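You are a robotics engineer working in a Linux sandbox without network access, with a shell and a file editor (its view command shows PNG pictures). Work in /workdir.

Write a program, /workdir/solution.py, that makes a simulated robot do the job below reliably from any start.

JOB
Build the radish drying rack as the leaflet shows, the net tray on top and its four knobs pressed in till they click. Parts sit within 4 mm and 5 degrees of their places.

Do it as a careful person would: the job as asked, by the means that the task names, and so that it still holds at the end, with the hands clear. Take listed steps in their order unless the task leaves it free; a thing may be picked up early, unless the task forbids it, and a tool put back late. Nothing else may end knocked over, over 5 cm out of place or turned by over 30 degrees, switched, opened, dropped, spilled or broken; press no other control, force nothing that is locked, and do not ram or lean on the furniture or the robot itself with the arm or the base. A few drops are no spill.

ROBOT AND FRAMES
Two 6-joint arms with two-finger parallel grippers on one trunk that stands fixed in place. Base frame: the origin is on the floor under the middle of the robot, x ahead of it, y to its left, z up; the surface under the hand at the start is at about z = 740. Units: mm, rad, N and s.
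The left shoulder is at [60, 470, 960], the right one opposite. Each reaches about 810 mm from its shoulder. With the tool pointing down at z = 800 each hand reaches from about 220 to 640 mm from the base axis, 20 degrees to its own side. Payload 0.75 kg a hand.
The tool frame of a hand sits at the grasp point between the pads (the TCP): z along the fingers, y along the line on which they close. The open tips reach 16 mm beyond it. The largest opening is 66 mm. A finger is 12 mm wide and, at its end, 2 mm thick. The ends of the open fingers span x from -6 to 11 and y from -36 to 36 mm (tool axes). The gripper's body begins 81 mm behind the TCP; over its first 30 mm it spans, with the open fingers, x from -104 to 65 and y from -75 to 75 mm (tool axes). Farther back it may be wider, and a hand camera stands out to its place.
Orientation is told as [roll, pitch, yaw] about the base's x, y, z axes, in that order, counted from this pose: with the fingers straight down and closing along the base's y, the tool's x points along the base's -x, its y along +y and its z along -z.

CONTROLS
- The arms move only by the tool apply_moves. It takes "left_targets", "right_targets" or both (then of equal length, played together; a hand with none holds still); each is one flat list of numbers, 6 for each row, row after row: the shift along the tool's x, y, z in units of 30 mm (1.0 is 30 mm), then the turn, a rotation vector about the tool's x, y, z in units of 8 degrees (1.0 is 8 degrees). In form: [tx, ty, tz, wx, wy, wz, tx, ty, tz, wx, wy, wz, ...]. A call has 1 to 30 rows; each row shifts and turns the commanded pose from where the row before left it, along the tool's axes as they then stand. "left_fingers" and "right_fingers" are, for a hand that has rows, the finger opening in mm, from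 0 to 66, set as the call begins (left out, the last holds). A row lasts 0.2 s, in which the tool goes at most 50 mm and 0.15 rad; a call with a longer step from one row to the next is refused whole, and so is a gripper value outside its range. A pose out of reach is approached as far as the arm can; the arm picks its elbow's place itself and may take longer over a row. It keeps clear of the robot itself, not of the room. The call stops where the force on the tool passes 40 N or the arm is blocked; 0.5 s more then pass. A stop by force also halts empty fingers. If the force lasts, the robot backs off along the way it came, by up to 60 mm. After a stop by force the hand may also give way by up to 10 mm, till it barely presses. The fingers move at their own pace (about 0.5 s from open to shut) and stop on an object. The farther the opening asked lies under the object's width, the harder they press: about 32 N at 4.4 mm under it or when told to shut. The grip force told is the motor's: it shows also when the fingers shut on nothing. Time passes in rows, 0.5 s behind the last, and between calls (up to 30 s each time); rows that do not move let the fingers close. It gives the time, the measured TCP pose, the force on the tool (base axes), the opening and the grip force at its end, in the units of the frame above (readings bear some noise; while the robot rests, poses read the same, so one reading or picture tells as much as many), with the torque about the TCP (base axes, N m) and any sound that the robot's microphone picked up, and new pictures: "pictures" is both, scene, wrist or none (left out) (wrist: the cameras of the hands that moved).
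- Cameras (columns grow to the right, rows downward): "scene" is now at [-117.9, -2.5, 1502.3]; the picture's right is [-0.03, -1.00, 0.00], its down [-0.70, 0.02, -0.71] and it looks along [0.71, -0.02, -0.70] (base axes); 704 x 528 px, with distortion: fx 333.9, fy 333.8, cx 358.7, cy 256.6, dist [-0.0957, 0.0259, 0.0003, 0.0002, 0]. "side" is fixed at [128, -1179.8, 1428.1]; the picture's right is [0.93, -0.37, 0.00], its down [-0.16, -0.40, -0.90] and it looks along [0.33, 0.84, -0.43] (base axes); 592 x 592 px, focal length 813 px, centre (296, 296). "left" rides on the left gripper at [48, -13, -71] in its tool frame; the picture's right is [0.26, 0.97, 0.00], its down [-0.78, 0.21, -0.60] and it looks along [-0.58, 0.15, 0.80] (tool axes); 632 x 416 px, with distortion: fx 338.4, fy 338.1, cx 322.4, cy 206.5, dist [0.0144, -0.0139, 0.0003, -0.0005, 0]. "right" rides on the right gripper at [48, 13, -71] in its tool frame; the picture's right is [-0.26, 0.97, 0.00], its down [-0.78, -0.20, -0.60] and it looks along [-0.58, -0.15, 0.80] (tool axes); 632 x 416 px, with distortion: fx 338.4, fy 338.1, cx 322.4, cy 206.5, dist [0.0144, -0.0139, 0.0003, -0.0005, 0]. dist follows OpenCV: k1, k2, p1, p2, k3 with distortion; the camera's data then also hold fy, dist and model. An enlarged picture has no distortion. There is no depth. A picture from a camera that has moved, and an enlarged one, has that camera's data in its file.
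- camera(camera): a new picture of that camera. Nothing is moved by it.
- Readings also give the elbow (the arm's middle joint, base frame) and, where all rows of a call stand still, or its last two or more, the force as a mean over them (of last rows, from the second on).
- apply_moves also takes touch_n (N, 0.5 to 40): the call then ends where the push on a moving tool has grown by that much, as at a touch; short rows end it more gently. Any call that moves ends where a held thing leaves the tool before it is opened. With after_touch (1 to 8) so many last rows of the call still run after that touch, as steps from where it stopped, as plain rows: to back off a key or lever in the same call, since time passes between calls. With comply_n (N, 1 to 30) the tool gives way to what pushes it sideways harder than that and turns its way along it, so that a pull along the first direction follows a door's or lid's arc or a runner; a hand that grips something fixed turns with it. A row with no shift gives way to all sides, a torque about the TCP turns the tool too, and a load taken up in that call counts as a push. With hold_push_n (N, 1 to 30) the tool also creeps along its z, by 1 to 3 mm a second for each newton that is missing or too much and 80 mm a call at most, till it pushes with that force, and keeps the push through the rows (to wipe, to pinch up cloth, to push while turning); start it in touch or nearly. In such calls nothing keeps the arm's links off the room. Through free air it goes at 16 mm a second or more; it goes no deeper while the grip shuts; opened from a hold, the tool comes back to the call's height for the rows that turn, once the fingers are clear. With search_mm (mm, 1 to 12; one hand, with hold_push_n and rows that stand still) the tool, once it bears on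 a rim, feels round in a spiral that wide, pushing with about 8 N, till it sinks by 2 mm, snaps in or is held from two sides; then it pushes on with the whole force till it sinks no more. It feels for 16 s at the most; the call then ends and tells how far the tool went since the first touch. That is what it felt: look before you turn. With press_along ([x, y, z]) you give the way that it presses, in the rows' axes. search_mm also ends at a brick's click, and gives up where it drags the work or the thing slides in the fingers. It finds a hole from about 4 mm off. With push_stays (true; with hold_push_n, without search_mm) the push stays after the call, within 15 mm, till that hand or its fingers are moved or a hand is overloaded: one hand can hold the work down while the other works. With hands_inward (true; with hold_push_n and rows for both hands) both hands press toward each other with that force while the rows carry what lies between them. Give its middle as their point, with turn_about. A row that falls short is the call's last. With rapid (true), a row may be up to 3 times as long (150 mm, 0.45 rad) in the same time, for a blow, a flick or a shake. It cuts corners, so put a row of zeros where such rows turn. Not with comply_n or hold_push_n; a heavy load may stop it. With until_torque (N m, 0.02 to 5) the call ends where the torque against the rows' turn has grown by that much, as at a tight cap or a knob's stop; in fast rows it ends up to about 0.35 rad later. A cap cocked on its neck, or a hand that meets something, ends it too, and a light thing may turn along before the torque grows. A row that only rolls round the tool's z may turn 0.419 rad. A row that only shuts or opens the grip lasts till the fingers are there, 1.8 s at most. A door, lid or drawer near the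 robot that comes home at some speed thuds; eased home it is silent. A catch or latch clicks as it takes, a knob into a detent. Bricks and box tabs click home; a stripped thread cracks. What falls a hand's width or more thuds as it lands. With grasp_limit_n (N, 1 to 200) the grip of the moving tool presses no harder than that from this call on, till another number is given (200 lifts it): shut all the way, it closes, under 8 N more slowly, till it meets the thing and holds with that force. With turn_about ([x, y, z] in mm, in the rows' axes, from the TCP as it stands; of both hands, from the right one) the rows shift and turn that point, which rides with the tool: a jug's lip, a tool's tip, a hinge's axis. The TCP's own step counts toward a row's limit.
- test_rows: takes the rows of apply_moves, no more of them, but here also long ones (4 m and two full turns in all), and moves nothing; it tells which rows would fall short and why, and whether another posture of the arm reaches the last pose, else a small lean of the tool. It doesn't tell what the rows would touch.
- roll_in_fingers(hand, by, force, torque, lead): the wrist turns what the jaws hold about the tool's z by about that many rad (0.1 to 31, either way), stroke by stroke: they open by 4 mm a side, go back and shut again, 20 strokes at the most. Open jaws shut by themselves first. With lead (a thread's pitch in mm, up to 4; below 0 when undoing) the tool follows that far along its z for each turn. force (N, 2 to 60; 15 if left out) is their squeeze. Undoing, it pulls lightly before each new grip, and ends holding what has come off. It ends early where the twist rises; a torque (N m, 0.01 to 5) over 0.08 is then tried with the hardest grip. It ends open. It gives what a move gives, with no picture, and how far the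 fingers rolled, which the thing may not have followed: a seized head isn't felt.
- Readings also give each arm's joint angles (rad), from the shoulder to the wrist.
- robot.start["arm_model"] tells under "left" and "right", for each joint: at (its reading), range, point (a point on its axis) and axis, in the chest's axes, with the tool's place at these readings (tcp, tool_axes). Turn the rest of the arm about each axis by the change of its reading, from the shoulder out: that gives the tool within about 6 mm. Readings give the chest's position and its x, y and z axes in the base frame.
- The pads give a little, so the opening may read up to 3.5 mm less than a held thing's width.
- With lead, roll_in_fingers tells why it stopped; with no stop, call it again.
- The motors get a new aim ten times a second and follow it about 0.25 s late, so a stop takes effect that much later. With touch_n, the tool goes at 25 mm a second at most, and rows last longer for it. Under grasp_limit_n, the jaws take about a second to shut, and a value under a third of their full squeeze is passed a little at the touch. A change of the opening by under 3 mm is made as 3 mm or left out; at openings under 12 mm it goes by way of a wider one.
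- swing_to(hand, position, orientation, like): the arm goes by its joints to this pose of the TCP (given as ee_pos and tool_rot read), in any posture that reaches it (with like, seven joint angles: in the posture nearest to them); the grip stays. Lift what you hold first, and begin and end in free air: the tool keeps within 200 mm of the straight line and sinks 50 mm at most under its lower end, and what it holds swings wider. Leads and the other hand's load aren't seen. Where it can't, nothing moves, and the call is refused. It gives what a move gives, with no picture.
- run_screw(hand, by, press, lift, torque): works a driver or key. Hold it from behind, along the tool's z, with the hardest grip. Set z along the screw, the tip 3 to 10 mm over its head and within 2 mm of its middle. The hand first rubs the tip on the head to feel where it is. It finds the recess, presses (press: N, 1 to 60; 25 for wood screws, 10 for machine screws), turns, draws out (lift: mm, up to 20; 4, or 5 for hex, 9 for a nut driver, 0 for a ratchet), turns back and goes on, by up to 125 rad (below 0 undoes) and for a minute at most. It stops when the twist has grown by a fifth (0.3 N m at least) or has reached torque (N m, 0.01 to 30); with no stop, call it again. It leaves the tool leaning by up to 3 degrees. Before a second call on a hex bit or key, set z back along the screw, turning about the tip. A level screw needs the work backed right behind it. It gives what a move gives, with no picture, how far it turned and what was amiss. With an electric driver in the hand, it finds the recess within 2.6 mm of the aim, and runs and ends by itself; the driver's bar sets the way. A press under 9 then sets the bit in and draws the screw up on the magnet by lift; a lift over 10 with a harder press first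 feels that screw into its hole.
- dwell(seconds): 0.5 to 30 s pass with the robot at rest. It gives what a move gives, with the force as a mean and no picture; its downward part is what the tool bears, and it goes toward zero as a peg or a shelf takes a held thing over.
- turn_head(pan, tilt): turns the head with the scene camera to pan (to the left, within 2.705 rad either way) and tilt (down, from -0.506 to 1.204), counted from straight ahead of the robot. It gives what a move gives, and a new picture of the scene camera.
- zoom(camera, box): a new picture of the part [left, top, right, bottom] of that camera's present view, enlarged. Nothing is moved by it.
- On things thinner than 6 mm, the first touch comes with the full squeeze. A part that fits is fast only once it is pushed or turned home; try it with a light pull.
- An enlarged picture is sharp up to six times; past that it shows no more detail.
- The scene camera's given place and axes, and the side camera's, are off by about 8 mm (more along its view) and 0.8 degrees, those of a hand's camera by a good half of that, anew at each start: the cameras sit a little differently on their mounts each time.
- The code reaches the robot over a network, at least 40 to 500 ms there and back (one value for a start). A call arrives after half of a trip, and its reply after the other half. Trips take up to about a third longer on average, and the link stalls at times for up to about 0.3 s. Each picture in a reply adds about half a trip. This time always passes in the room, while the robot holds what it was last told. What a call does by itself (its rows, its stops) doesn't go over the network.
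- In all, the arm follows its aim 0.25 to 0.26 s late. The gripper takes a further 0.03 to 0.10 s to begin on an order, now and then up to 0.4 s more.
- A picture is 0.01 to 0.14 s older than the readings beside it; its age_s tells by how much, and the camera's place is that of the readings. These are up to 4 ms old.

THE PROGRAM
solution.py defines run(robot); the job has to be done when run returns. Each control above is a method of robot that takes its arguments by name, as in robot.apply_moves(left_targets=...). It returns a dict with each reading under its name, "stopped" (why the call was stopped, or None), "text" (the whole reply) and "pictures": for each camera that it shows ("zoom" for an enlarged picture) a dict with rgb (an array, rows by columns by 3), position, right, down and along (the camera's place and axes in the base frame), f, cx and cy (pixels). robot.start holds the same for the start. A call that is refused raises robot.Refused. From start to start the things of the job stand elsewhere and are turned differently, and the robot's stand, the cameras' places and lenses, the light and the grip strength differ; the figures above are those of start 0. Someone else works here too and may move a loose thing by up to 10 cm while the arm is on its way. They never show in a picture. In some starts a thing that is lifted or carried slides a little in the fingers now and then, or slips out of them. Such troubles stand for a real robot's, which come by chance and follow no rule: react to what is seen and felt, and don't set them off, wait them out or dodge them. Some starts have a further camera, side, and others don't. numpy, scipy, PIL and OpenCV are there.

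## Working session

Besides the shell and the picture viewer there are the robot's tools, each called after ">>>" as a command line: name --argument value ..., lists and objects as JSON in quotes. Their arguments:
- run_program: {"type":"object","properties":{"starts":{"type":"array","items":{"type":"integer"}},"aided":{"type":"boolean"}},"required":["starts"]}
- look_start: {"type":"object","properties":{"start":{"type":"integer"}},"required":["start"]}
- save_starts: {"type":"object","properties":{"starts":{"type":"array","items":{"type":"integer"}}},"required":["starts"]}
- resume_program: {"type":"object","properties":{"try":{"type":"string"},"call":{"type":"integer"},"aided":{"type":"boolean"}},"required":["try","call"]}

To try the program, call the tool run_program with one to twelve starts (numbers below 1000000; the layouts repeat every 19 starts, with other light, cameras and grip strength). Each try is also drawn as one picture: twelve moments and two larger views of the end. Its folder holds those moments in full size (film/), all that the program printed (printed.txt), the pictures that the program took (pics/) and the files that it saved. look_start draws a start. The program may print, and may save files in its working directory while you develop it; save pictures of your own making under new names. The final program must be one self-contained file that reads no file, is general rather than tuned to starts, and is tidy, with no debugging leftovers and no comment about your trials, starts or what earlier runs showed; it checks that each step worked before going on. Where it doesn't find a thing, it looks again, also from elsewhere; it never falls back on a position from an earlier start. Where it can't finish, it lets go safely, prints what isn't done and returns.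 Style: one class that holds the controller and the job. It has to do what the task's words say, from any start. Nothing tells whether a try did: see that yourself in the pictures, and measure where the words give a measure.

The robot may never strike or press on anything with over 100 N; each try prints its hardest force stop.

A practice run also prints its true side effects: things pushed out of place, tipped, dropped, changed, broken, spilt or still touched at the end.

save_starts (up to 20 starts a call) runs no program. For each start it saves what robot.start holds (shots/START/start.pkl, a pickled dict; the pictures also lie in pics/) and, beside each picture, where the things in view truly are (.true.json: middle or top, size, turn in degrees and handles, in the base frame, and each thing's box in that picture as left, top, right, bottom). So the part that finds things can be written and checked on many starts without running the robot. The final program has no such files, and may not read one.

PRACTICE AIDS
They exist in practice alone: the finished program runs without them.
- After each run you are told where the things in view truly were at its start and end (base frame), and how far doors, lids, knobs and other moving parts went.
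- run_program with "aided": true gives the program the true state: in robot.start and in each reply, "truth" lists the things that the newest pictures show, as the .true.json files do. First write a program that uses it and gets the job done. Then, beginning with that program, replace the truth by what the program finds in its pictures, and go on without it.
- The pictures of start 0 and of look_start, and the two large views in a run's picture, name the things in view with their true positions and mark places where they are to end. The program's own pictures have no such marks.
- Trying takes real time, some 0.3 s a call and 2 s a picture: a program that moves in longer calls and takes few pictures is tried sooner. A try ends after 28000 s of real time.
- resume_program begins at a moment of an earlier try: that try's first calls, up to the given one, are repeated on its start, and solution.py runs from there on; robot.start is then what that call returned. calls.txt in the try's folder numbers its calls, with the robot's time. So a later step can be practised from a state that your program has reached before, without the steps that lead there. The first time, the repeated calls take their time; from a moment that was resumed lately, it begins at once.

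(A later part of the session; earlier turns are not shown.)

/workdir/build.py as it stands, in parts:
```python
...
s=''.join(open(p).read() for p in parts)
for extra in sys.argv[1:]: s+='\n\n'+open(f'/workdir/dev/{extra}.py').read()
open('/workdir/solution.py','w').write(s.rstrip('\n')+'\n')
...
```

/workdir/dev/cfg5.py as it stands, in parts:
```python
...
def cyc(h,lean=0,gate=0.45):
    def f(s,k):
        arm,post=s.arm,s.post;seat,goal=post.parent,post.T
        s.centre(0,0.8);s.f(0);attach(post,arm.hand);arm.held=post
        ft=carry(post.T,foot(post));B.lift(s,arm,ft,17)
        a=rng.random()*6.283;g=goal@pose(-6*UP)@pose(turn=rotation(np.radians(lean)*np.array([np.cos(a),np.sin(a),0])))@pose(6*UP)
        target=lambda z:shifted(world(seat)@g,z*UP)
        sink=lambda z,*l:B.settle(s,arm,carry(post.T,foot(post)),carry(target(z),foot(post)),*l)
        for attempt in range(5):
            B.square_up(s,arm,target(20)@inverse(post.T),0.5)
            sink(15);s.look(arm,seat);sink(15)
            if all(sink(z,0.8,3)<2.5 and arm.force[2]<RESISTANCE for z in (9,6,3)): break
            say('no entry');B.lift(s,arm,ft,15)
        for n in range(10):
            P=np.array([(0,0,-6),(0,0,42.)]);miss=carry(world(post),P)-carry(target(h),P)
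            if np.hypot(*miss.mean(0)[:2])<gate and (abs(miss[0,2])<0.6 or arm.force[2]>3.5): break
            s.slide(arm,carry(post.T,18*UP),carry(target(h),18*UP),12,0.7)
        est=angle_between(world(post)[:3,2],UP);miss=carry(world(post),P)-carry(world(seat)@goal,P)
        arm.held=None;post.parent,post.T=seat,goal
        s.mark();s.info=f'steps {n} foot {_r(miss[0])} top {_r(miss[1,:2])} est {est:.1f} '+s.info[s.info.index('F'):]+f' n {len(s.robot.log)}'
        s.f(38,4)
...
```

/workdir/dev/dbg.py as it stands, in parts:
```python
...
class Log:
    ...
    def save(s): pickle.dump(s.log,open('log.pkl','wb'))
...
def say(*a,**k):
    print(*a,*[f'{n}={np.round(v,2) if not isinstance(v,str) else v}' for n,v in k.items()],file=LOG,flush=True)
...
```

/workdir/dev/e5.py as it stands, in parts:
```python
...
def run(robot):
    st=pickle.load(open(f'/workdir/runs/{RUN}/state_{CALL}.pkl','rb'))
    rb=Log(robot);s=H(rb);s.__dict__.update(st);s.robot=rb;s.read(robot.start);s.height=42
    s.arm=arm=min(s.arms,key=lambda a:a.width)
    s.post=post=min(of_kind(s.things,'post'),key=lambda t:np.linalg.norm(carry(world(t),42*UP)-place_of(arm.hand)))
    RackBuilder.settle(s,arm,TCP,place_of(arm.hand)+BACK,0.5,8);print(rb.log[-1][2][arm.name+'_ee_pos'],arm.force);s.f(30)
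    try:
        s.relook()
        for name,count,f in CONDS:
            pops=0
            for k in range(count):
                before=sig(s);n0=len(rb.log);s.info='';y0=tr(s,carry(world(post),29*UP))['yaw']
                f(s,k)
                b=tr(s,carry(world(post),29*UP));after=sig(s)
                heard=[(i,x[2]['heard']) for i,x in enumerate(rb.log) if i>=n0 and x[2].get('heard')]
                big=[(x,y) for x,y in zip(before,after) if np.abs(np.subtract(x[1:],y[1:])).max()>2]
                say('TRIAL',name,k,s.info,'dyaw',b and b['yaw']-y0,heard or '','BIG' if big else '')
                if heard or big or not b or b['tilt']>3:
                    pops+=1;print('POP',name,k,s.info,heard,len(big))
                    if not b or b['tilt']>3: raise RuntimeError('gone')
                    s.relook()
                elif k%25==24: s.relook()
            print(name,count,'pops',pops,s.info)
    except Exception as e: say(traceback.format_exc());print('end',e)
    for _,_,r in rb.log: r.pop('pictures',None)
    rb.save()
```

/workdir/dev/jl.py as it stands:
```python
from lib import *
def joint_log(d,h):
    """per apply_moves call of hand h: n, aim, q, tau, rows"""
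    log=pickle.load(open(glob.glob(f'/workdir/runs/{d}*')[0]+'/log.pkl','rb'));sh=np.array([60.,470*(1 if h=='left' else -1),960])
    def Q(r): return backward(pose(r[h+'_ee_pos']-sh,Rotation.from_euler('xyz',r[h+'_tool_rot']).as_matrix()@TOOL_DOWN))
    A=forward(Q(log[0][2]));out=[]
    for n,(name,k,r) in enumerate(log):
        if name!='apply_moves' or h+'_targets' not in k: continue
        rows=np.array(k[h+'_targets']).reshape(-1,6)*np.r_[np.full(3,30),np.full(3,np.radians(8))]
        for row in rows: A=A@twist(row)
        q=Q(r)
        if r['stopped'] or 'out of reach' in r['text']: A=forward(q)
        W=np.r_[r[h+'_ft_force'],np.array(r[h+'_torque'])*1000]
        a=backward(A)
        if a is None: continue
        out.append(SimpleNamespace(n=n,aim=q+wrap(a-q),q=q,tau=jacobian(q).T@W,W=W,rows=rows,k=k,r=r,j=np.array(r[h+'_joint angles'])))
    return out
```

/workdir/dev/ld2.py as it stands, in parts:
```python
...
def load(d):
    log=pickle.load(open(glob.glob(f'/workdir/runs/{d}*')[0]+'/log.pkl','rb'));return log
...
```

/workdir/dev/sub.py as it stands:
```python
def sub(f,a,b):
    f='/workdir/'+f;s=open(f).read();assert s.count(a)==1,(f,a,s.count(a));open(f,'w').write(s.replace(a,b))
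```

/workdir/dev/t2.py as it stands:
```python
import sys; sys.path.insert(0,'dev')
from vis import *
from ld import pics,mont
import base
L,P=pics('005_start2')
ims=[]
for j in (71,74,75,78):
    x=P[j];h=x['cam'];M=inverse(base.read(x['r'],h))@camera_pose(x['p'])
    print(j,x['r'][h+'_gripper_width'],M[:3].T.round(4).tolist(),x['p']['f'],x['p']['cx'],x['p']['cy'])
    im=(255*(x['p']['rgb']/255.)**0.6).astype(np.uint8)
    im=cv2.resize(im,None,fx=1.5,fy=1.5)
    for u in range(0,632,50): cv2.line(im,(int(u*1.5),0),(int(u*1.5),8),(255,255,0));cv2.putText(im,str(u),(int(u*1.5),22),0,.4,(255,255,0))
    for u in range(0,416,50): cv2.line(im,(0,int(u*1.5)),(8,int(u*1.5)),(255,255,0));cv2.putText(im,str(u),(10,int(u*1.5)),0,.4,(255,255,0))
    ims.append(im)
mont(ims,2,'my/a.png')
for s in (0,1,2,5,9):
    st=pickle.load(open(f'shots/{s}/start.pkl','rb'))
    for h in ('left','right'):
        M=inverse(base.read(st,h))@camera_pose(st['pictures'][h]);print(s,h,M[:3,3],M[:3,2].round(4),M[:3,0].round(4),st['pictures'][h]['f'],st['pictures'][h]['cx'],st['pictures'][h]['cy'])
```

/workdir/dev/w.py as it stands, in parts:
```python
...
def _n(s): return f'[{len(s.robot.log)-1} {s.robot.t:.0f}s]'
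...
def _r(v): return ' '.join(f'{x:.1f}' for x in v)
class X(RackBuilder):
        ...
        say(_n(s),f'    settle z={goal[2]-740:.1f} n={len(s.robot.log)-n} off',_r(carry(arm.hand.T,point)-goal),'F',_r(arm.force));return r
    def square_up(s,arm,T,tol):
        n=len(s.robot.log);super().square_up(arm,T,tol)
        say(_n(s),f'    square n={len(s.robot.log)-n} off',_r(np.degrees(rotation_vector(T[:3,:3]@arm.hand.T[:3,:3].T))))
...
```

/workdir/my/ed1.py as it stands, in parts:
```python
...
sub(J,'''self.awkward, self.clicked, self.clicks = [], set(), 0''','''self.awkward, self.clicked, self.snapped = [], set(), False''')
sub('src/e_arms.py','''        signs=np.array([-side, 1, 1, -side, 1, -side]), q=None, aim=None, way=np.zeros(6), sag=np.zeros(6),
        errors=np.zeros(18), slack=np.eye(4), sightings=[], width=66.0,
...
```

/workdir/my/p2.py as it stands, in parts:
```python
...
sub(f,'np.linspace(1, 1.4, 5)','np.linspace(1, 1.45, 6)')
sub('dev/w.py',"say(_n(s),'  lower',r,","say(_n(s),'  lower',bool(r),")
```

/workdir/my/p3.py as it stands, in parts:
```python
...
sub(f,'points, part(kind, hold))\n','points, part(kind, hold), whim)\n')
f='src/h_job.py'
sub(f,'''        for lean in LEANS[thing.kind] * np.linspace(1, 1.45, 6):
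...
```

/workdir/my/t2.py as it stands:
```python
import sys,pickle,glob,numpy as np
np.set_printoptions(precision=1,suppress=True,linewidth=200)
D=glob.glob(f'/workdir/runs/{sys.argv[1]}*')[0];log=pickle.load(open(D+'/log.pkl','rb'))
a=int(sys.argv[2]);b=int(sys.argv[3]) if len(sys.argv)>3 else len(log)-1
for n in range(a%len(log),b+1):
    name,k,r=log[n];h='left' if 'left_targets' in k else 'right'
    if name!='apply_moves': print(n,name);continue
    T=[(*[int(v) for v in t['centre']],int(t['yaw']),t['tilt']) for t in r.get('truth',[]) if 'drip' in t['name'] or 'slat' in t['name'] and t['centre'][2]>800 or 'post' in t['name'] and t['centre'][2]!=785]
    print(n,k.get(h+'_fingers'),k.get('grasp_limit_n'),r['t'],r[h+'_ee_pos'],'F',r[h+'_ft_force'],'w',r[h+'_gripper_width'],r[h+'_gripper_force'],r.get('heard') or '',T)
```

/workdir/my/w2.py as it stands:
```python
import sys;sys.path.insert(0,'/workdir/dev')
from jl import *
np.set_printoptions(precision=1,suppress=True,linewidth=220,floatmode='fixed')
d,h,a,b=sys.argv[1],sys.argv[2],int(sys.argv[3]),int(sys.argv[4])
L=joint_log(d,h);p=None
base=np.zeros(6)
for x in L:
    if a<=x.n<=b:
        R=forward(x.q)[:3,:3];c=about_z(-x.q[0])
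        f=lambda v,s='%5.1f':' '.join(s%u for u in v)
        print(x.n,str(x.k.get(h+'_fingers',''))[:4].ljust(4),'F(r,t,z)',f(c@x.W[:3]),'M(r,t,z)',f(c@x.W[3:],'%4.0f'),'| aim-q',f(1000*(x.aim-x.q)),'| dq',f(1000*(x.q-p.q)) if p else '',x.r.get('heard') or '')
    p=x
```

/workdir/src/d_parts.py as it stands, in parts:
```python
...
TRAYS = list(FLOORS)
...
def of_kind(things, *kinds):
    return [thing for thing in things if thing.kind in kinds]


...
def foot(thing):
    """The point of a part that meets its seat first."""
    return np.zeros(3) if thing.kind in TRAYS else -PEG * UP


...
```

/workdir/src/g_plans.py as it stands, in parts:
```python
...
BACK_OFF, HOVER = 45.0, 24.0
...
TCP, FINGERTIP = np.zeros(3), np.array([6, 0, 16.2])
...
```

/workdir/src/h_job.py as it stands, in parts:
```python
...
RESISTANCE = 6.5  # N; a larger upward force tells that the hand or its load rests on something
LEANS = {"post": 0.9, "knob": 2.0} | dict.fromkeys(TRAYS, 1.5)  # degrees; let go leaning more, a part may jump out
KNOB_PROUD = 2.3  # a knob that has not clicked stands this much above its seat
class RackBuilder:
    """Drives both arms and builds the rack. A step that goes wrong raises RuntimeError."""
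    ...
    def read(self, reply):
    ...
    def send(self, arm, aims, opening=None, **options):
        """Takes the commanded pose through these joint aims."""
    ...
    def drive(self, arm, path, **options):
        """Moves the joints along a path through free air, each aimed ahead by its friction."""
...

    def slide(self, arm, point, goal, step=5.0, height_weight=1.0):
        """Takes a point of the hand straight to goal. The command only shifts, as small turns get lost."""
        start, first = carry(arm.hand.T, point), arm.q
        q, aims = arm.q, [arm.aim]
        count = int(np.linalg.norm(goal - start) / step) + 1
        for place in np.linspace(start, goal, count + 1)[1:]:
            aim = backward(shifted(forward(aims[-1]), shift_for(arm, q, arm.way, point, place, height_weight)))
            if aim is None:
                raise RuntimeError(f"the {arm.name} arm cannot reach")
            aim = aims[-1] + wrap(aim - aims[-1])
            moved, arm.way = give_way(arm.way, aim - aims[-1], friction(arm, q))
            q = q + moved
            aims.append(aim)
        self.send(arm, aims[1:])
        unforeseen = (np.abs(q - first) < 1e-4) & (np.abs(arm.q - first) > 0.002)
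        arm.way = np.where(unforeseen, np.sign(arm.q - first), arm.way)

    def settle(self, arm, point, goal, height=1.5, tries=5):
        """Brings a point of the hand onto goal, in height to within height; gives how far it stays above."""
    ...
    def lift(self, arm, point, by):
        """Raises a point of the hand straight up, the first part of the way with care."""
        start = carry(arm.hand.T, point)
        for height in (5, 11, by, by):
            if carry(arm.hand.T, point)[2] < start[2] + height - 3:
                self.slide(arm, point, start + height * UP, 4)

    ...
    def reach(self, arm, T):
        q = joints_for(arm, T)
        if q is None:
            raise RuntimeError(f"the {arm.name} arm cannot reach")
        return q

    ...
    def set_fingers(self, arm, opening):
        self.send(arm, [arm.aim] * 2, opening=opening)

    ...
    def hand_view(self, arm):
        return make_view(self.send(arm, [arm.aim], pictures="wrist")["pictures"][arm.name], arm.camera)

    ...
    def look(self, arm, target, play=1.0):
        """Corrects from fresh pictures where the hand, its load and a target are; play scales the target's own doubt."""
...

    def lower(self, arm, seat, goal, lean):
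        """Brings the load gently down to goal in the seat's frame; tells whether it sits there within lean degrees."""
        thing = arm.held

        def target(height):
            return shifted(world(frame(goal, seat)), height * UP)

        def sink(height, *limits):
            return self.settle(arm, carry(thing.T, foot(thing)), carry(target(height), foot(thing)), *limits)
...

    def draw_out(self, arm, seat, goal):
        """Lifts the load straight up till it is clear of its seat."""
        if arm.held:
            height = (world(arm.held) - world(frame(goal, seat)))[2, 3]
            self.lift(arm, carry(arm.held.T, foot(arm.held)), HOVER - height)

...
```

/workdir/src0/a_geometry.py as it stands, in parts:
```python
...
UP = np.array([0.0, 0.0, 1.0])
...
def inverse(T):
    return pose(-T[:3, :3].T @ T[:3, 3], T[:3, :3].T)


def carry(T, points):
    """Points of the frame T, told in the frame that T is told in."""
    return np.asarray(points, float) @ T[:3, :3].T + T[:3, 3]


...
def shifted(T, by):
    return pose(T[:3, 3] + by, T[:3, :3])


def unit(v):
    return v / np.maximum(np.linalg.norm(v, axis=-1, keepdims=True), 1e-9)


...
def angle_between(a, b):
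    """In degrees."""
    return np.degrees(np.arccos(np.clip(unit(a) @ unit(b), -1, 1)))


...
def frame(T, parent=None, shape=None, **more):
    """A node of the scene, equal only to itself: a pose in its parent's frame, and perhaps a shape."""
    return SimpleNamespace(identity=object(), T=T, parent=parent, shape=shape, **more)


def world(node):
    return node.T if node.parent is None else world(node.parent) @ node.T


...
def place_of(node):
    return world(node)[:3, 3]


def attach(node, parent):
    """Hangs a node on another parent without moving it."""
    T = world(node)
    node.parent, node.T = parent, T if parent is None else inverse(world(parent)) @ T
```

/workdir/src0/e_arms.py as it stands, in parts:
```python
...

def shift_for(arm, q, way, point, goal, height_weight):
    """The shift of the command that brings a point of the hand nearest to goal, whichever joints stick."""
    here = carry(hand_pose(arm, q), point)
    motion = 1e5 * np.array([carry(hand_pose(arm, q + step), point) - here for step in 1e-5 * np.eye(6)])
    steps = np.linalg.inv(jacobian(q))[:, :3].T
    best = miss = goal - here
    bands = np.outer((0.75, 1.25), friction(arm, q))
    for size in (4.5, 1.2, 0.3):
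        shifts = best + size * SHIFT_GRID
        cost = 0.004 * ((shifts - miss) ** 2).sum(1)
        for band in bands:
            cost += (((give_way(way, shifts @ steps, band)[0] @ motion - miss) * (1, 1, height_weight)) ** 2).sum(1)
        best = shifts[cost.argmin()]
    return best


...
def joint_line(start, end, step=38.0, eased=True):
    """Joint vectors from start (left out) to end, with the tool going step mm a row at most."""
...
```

```bash
cd /workdir && cp -r src src1 && cat > my/p1.py <<'E'
import sys;sys.path.insert(0,'/workdir/dev')
from sub import sub
J='src/h_job.py';A='src/e_arms.py'
sub(A,'''def shift_for(arm, q, way, point, goal, height_weight):
    """The shift of the command that brings a point of the hand nearest to goal, whichever joints stick."""''','''def shift_for(arm, q, way, point, goal, height_weight, caution):
    """The shift of the command that brings a point of the hand nearest to goal, whichever joints stick.

    The more caution, the less the shift differs from the way to goal itself.
    """''')
sub(A,'cost = 0.004 * ((shifts - miss) ** 2).sum(1)','cost = (caution * (shifts - miss) ** 2).sum(1)')
sub(J,'def slide(self, arm, point, goal, step=5.0, height_weight=1.0):','def slide(self, arm, point, goal, step=5.0, height_weight=1.0, caution=0.004):')
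sub(J,'shift_for(arm, q, arm.way, point, place, height_weight)))','shift_for(arm, q, arm.way, point, place, height_weight, caution)))')
s=open('/workdir/'+J).read()
a=s.index('    def lower(self');b=s.index('    def draw_out')
s=s[:a]+'''    def glide(self, arm, point, goal, heights, slant):
        """Lowers a point of the hand by these heights above goal till it bears on something; gives where it is from goal.

        It steers by slant times its drop at the most, for joints that turn back make the hand jump.
        """
        free = arm.force[2]
        for height in heights:
            here = carry(arm.hand.T, point)
            aside, drop = (goal - here) * (1, 1, 0), here[2] - goal[2] - height
            if drop > 0.5 and arm.force[2] < max(free, 0) + TOUCH:
                aside = unit(aside) * min(np.linalg.norm(aside), slant * drop)
                self.slide(arm, point, here + aside - drop * UP, 12, 0.5, np.array([0.08, 0.08, 0.02]) * (1 if slant else 10))
        return carry(arm.hand.T, point) - goal

    def lower(self, arm, seat, goal, lean):
        """Brings the load gently down to goal in the seat's frame; tells whether it sits there within lean degrees."""
        thing = arm.held

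        def target(height):
            return shifted(world(frame(goal, seat)), height * UP)

        def ends(height):
            return carry(thing.T, foot(thing)), carry(target(height), foot(thing))

        def in_line(miss, within):
            return np.hypot(*miss[:2]) < within and angle_between(world(thing)[:3, 2], target(0)[:3, 2]) < lean

        self.settle(arm, *ends(HOVER), 4.0, 2)
        self.square_up(arm, target(HOVER) @ inverse(thing.T), (0.5, 0.5, 0.25) if thing.kind in TRAYS else 0.5)
        self.slide(arm, *ends(20), 4)
        if seat is None:
            self.glide(arm, *ends(0), (15, 10, 6, 3, 1, -1, -3), 0.4)
            return True
        self.glide(arm, *ends(0), (18, 16.5), 0.6)
        self.look(arm, seat)
        if not in_line(self.glide(arm, *ends(0), (15.5, 14.3, 13), 0.6), 0.75 * lean):
            return False
        miss = self.glide(arm, *ends(0), (10.5, 8, 5.3, 3, 1.4, 1.2), 0)
        return in_line(miss, 1.3 * lean) and miss[2] < 2.3

'''+s[b:]
open('/workdir/'+J,'w').write(s)
sub(J,'LEANS = {','TOUCH = 2.8  # N; the upward force grows by this much as a load comes to bear\nLEANS = {')
sub('dev/w.py','    def square_up(s,arm,T,tol):','''    def glide(s,arm,point,goal,heights,slant):
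        n=len(s.robot.log);e0=carry(arm.hand.T,point)-goal;r=super().glide(arm,point,goal,heights,slant)
        say(_n(s),f'    glide n={len(s.robot.log)-n} from',_r(e0),'to',_r(r),'F',_r(arm.force));return r
    def square_up(s,arm,T,tol):''')
E
python my/p1.py; cat > dev/e6.py <<'E'
def tr(s,p):
    c=[t for t in s.robot.truth if 'post' in t['name'] and np.linalg.norm(np.array(t['centre'])-p)<35]
    return c[0] if c else None
def sig(s):
    return [(t['name'][:4],*t['centre'],t['tilt']) for t in s.robot.truth if 'tray' in t['name'] or 'post' in t['name']]
exec(open('/workdir/dev/cfg6.py').read())
rng=np.random.default_rng(SEED)
def cycle(s,arm,post,opt):
    seat,goal=post.parent,post.T
    s.travel_free=None
    hold=s.hold0
    T=world(post)@inverse(hold)
    s.square_up(arm,T,1.2);s.settle(arm,TCP,T[:3,3]+3*UP,1.0,2);s.settle(arm,TCP,T[:3,3],1.0,3)
    s.set_fingers(arm,0);arm.held=post;attach(post,arm.hand)
    s.lift(arm,carry(post.T,foot(post)),HOVER)
    T=shifted(world(seat)@goal@inverse(post.T),HOVER*UP+np.r_[rng.normal(0,1.2,2),0])
    s.drive(arm,joint_line(arm.q,s.reach(arm,shifted(T,25*UP)))+joint_line(s.reach(arm,shifted(T,25*UP)),s.reach(arm,T)))
    for attempt in range(8):
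        if attempt==0 and opt.get('look',0): s.look(arm,seat)
        if s.lower(arm,seat,goal,0.9*(1+0.09*attempt)): break
        s.draw_out(arm,seat,goal)
    else: raise RuntimeError('no entry')
    P=np.array([(0,0,-12),(0,0,42.)]);miss=carry(world(post),P)-carry(world(seat)@goal,P)
    a=tr(s,carry(world(post),29*UP));sw=[t['tilt'] for t in s.robot.truth if 'post' in t['name'] and t['centre'][2]<820]
    p0=place_of(arm.hand);F=arm.force;n=len(s.robot.log)
    arm.held=None;post.parent,post.T=seat,goal
    s.send(arm,[arm.aim]*4,opening=38)
    s.info=f"n {n} tries {attempt+1} foot {_r(miss[0])} top {_r(miss[1,:2])} F {_r(F)} t {a['tilt']} z {a['centre'][2]} sway {sw} spring {_r(place_of(arm.hand)-p0)}"
def run(robot):
    st=pickle.load(open(f'/workdir/runs/{RUN}/state_{CALL}.pkl','rb'))
    rb=Log(robot);s=X(rb);s.__dict__.update(st);s.robot=rb;s.read(robot.start)
    arm=min(s.arms,key=lambda a:a.width)
    post=min(of_kind(s.things,'post'),key=lambda t:np.linalg.norm(carry(world(t),42*UP)-place_of(arm.hand)))
    RackBuilder.settle(s,arm,TCP,place_of(arm.hand)+BACK,0.5,8);s.set_fingers(arm,38)
    try:
        s.look(arm,post.parent);s.hold0=inverse(arm.hand.T)@world(post);s.hold0[1,3]=0
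        for name,count,opt in CONDS:
            pops=0
            for k in range(count):
                before=sig(s);n0=len(rb.log);s.info=''
                cycle(s,arm,post,opt)
                b=tr(s,carry(world(post),29*UP));after=sig(s)
                heard=[(i,x[2]['heard']) for i,x in enumerate(rb.log) if i>=n0 and x[2].get('heard')]
                big=[(x,y) for x,y in zip(before,after) if np.abs(np.subtract(x[1:],y[1:])).max()>2]
                say('TRIAL',name,k,s.info,heard or '','BIG' if big else '')
                if heard or big or not b or b['tilt']>3:
                    pops+=1;print('POP',name,k,s.info,heard,len(big))
                    if not b or b['tilt']>3: raise RuntimeError('gone')
                    s.look(arm,post.parent)
            print(name,count,'pops',pops,s.info)
    except Exception as e: say(traceback.format_exc());print('end',e)
    for _,_,r in rb.log: r.pop('pictures',None)
    rb.save()
E
cat > dev/cfg6.py <<'E'
SEED,RUN,CALL=1,'044_start83',471
BACK=np.array([-1.2,-1.2,0.9])
CONDS=[('glide',25,{})]
E
python build.py dbg w e6
```

```text
2121 lines
```

>>> resume_program --try "044_start83" --call 471 --aided true

```text
start 83: the program ran to its end; ended at 804 s after 66 calls; force stops 0; side effects: rack post5 on the floor; rack post6 on the floor; picture: runs/056_start83/film.png
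truly, at the start (base frame, mm): drip tray middle [499.0, 20.0, 756.0], turned -73.0 degrees; slatted tray middle [492.0, 481.0, 756.0], turned -138.0 degrees; net tray middle [548.0, -322.0, 756.0], turned 175.0 degrees; bamboo post middle [428.0, 212.0, 785.0], turned -85.0 degrees; bamboo post middle [436.0, -167.0, 785.0], turned -90.0 degrees; bamboo post middle [476.0, 216.0, 785.0], turned -85.0 degrees; bamboo post middle [484.0, -167.0, 785.0], turned -90.0 degrees; bamboo post middle [523.0, 220.0, 785.0], turned -85.0 degrees; bamboo post middle [532.0, -167.0, 785.0], turned -90.0 degrees; bamboo post middle [571.0, 224.0, 785.0], turned -85.0 degrees; bamboo post middle [580.0, -167.0, 785.0], turned -90.0 degrees; corner knob middle [349.0, 36.0, 752.0], turned -54.0 degrees; corner knob middle [311.0, -253.0, 752.0], turned 125.0 degrees; corner knob middle [342.0, 265.0, 752.0], turned 12.0 degrees; corner knob middle [677.0, -108.0, 752.0], turned -157.0 degrees; peg board middle [460.0, -167.0, 748.0], turned -90.0 degrees
truly, at the end (base frame, mm): drip tray middle [465.0, 22.0, 756.0], turned -89.0 degrees; slatted tray middle [467.0, 22.0, 846.0], turned 92.0 degrees; net tray middle [548.0, -322.0, 756.0], turned 175.0 degrees; bamboo post middle [530.0, 133.0, 801.0], turned -88.0 degrees; bamboo post middle [401.0, -90.0, 801.0], turned -89.0 degrees; bamboo post middle [394.0, 130.0, 801.0], turned -118.0 degrees; bamboo post middle [540.0, -82.0, 892.0], turned 3.0 degrees; bamboo post middle [619.0, 150.0, 750.0], turned 145.0 degrees; bamboo post middle [178.0, -168.0, 499.0], turned 128.0 degrees; bamboo post middle [395.0, 132.0, 892.0], turned -87.0 degrees; bamboo post middle [537.0, -86.0, 801.0], turned -178.0 degrees; corner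 knob middle [452.0, -537.0, 752.0], turned 90.0 degrees; corner knob middle [311.0, -253.0, 752.0], turned 125.0 degrees; corner knob middle [342.0, 265.0, 752.0], turned 12.0 degrees; corner knob middle [677.0, -108.0, 752.0], turned -157.0 degrees; peg board middle [460.0, -168.0, 748.0], turned -90.0 degrees
POP glide 1 n 66 tries 1 foot 0.6 0.3 1.7 top 0.2 0.2 F -0.3 0.1 1.4 t 1 z 893.0 sway [0, 0, 0, 0] spring -0.1 0.2 -0.9 [(66, 'thud, thud')] 10
end gone
```

```bash
cd /workdir && cat runs/056*/dbg.txt | head -50 | cut -c1-200; python my/w2.py 056 right 52 66; python my/t2.py 056 60 | cut -c1-420
```

```text
[8 748s]   look r slatted tray rel -0.6 -1.1 -0.0 moved -1.0 -1.4 -0.1 a=0.88/268 all=0.83/547 
[8 748s]     square n=0 off -0.0 0.0 0.0
[9 749s]     settle z=170.7 n=1 off 0.2 0.6 0.5 F -1.5 -1.6 -0.4
[10 750s]     settle z=167.7 n=1 off 0.2 -0.6 0.1 F 0.4 1.0 1.1
[11 751s]   grip 17.6
[15 756s]     lift n=4 0.4 0.4 24.5 F 0.3 -0.4 -2.7
[18 759s]     settle z=134.3 n=2 off 0.7 -1.6 -1.8 F 1.3 0.4 0.8
[18 759s]     square n=0 off 0.3 0.1 0.1
[21 761s]     glide n=2 from 0.5 0.0 22.3 to 0.1 -0.1 16.1 F 0.6 0.6 1.3
[22 762s]   look r slatted tray rel -0.0 0.1 0.1 moved -0.2 -0.0 0.0 a=0.86/197 all=0.85/393  hold 0.2 -0.4 -0.1 -0.4 -0.0 0.1 a=0.62/40
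[25 765s]     glide n=3 from 0.1 -0.3 16.4 to -0.1 0.9 12.8 F -0.7 0.8 1.1
[25 765s]   lower False 0.2 0.8 12.8 0.3 0.0 -0.1
[27 767s]     lift n=2 0.0 -0.5 11.5 F -1.0 -0.9 -1.5
[27 767s]     settle z=134.3 n=0 off -0.0 0.4 0.3 F -1.0 -0.9 -1.5
[28 768s]     square n=1 off 0.2 -0.3 0.2
[31 771s]     glide n=2 from -0.6 0.4 20.2 to -0.7 0.2 17.7 F 0.4 -1.5 0.9
[32 772s]   look r slatted tray rel 0.1 0.2 0.1 moved 0.0 0.1 0.0 a=0.83/199 all=0.85/385  hold -0.1 0.1 0.0 0.1 0.1 -0.1 a=0.64/39
[35 775s]     glide n=3 from -0.8 -0.0 17.7 to 0.1 -0.3 13.4 F 0.5 -0.8 1.7
[41 780s]     glide n=6 from 0.1 -0.3 13.4 to 0.1 -0.3 1.2 F 0.4 -0.4 1.6
[41 780s]   lower True 0.0 -0.3 1.2 -0.1 0.3 0.0
TRIAL glide 0 n 42 tries 2 foot 0.1 -0.3 1.2 top 0.3 -0.1 F 0.4 -0.4 1.6 t 0 z 892.0 sway [0, 0, 0, 0] spring 0.1 0.0 -0.8  
[42 781s]     square n=0 off 0.4 -0.1 -0.0
[44 783s]     settle z=170.6 n=2 off 0.6 -0.5 0.3 F -1.2 -3.2 -1.2
[47 786s]     settle z=167.6 n=3 off 0.1 0.6 1.1 F -0.2 1.4 1.4
[48 787s]   grip 17.6
[51 790s]     lift n=3 -0.5 -1.8 24.5 F 2.0 2.3 -0.6
[54 793s]     settle z=134.3 n=2 off -0.6 -0.4 -3.7 F -0.5 -1.5 1.0
[54 793s]     square n=0 off 0.2 0.1 -0.3
[57 796s]     glide n=2 from -0.4 -0.2 20.2 to 0.2 -0.5 15.4 F -0.5 0.0 0.7
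[58 796s]   look r slatted tray rel 0.1 0.0 0.5 moved -0.0 -0.2 0.0 a=0.83/196 all=0.85/388  hold -0.0 -0.1 -0.0 0.0 -0.2 -0.0 a=0.45/44
[60 798s]     glide n=2 from 0.3 -0.4 15.1 to 0.5 0.0 14.0 F 0.1 1.0 0.5
[65 803s]     glide n=5 from 0.5 0.0 14.0 to 0.6 0.3 1.7 F -0.3 0.1 1.4
[65 803s]   lower True 0.6 0.1 1.7 -0.0 -0.4 0.3
[66 804s] HEARD thud, thud
TRIAL glide 1 n 66 tries 1 foot 0.6 0.3 1.7 top 0.2 0.2 F -0.3 0.1 1.4 t 1 z 893.0 sway [0, 0, 0, 0] spring -0.1 0.2 -0.9 [(66, 'thud, thud')] BIG
Traceback (most recent call last):
  File "solution.py", line 2116, in run
    if not b or b['tilt']>3: raise RuntimeError('gone')
                             ^^^^^^^^^^^^^^^^^^^^^^^^^^
RuntimeError: gone

52      F(r,t,z)   0.9   0.3   1.1 M(r,t,z)   37   48  -10 | aim-q  -2.6  -8.4  10.4   0.0  -3.8  -5.5 | dq   2.9 -16.2  21.7  -2.2 -27.5  -1.2 
53      F(r,t,z)  -0.6   0.5   0.9 M(r,t,z)   31   70  -20 | aim-q  -5.9  -8.2   5.2   2.9  -1.7  -8.3 | dq   0.5   5.4   4.3  -1.9  -6.8  -0.5 
54      F(r,t,z)  -1.4  -0.7   1.0 M(r,t,z)    9   49   10 | aim-q  -5.8  -8.4   4.6   2.9  -2.9  -8.2 | dq   0.3   5.4   0.5  -0.1  -3.8   0.3 
55      F(r,t,z)  -0.4   0.4   0.4 M(r,t,z)  -11   71    0 | aim-q  -6.5  -8.9   6.1   3.2  -3.9  -9.1 | dq  -0.0   1.0  -1.3   0.0   0.3  -0.0 
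56      F(r,t,z)  -0.1   0.4   1.7 M(r,t,z)    9   63   30 | aim-q  -6.2  -7.1   6.7   3.0  -2.3  -8.6 | dq  -0.7   2.0   1.1   0.4  -7.0  -1.0 
57      F(r,t,z)  -0.3   0.4   0.7 M(r,t,z)  -12   71  -10 | aim-q  -5.0  -7.4   3.4   2.6   1.2  -7.3 | dq  -0.8   0.8  12.0   0.4 -12.8  -1.2 
58      F(r,t,z)   1.1   0.1   1.0 M(r,t,z)   -4   78  -50 | aim-q  -4.9  -8.6   4.7   2.6  -0.9  -7.2 | dq  -0.1   1.2  -1.3  -0.0   2.1  -0.1 
59      F(r,t,z)   0.6   0.2   1.7 M(r,t,z)   10   77   30 | aim-q  -2.1  -9.0   4.6   1.6  -0.4  -3.9 | dq  -0.0   1.6   1.0   0.0  -2.6  -0.1 
60      F(r,t,z)   0.8   0.6   0.5 M(r,t,z)   54  118    0 | aim-q  -1.2  -7.7   5.6   1.3  -0.8  -2.9 | dq   0.1  -0.3   1.2   0.0  -2.9   0.1 
61      F(r,t,z)   0.2  -0.2   1.2 M(r,t,z)   31   84   10 | aim-q  -1.3  -8.1   8.2   1.4  -2.9  -3.1 | dq   0.1   4.5   3.3   0.0  -7.8  -0.0 
62      F(r,t,z)   0.0   0.1   0.9 M(r,t,z)   25   91  -10 | aim-q  -1.7  -5.5   4.6   1.5   0.1  -3.6 | dq   0.5   0.9   8.5   0.0 -11.4   0.3 
63      F(r,t,z)  -0.1   0.5   0.5 M(r,t,z)  -32   79   20 | aim-q  -1.4  -8.0   7.1   1.4  -1.9  -3.3 | dq  -0.3   6.2   2.3   0.1  -6.5  -0.5 
64      F(r,t,z)   0.5   0.3   1.3 M(r,t,z)   24   63  -10 | aim-q  -1.1  -6.6   6.2   1.3  -2.4  -3.0 | dq  -0.3   0.6   3.6   0.1  -4.2  -0.4 
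65      F(r,t,z)  -0.1   0.3   1.4 M(r,t,z)   25  105    0 | aim-q  -1.3  -6.8   7.7   1.4  -3.6  -3.1 | dq   0.1   2.7   1.6   0.0  -4.3   0.1 
66 38   F(r,t,z)   0.4  -0.2   1.2 M(r,t,z)   24   63   10 | aim-q  -1.7  -8.2   6.7   1.5  -1.3  -3.6 | dq   0.5   1.3   1.0  -0.1  -2.4   0.5 thud, thud
60 None None 798.4 [408.2, -91.3, 920.0] F [0.1, 1.0, 0.5] w 17.6 26.4  [(470, 25, 756, -88, 0), (470, 25, 846, 92, 0), (535, 137, 801, -88, 0), (405, -87, 801, -74, 0), (399, 133, 801, -103, 0), (541, -83, 891, -88, 0), (535, 136, 891, -88, 0), (405, -87, 905, -74, 1), (399, 132, 891, -74, 0), (541, -83, 801, -74, 0)]
61 None None 799.2 [408.4, -91.0, 917.0] F [0.3, 0.0, 1.2] w 17.6 26.0  [(470, 25, 756, -88, 0), (470, 25, 846, 92, 0), (535, 137, 801, -88, 0), (405, -87, 801, -74, 0), (399, 133, 801, -103, 0), (541, -83, 891, -88, 0), (535, 136, 891, -88, 0), (406, -87, 902, -74, 1), (399, 132, 891, -74, 0), (541, -83, 801, -74, 0)]
62 None None 800.1 [408.0, -91.1, 914.3] F [-0.1, 0.1, 0.9] w 17.6 26.2  [(470, 25, 756, -88, 0), (470, 24, 846, 92, 0), (535, 137, 801, -88, 0), (405, -87, 801, -74, 0), (399, 132, 801, -103, 0), (541, -83, 891, -88, 0), (535, 136, 891, -88, 0), (405, -87, 899, -74, 1), (399, 132, 891, -74, 0), (541, -83, 801, -74, 0)]
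63 None None 800.9 [408.3, -91.0, 910.7] F [-0.4, 0.3, 0.5] w 17.6 26.4  [(470, 25, 756, -88, 0), (470, 25, 846, 92, 0), (535, 137, 801, -88, 0), (405, -87, 801, -74, 0), (399, 133, 801, -103, 0), (541, -83, 891, -88, 0), (535, 136, 891, -88, 0), (405, -87, 896, -74, 1), (399, 132, 891, -74, 0), (541, -83, 801, -74, 0)]
64 None None 801.8 [408.2, -91.3, 909.4] F [0.1, 0.6, 1.3] w 17.6 25.8  [(470, 25, 756, -88, 0), (470, 25, 846, 92, 0), (535, 137, 801, -88, 0), (405, -87, 801, -74, 0), (399, 133, 801, -103, 0), (541, -83, 891, -88, 0), (535, 136, 891, -88, 0), (405, -87, 895, -74, 1), (399, 132, 891, -74, 0), (541, -83, 801, -74, 0)]
65 None None 802.6 [408.3, -91.1, 907.7] F [-0.3, 0.1, 1.4] w 17.6 26.1  [(470, 25, 756, -88, 0), (470, 25, 846, 92, 0), (535, 137, 801, -88, 0), (405, -87, 801, -74, 0), (399, 133, 801, -103, 0), (541, -83, 891, -88, 0), (535, 136, 891, -88, 0), (405, -87, 893, -74, 1), (399, 132, 891, -74, 0), (541, -83, 801, -74, 0)]
66 38 None 804.2 [408.2, -90.9, 906.8] F [0.4, 0.2, 1.2] w 37.7 0.0 thud, thud [(466, 20, 756, -89, 0), (464, 15, 848, 90, 0), (532, 128, 802, -89, 6), (398, -93, 802, -88, 5), (396, 127, 802, -121, 3), (535, -93, 895, -1, 7), (618, 150, 750, 145, 90), (205, -155, 645, 108, 31), (399, 121, 893, -90, 7), (534, -92, 802, -179, 7)]
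```

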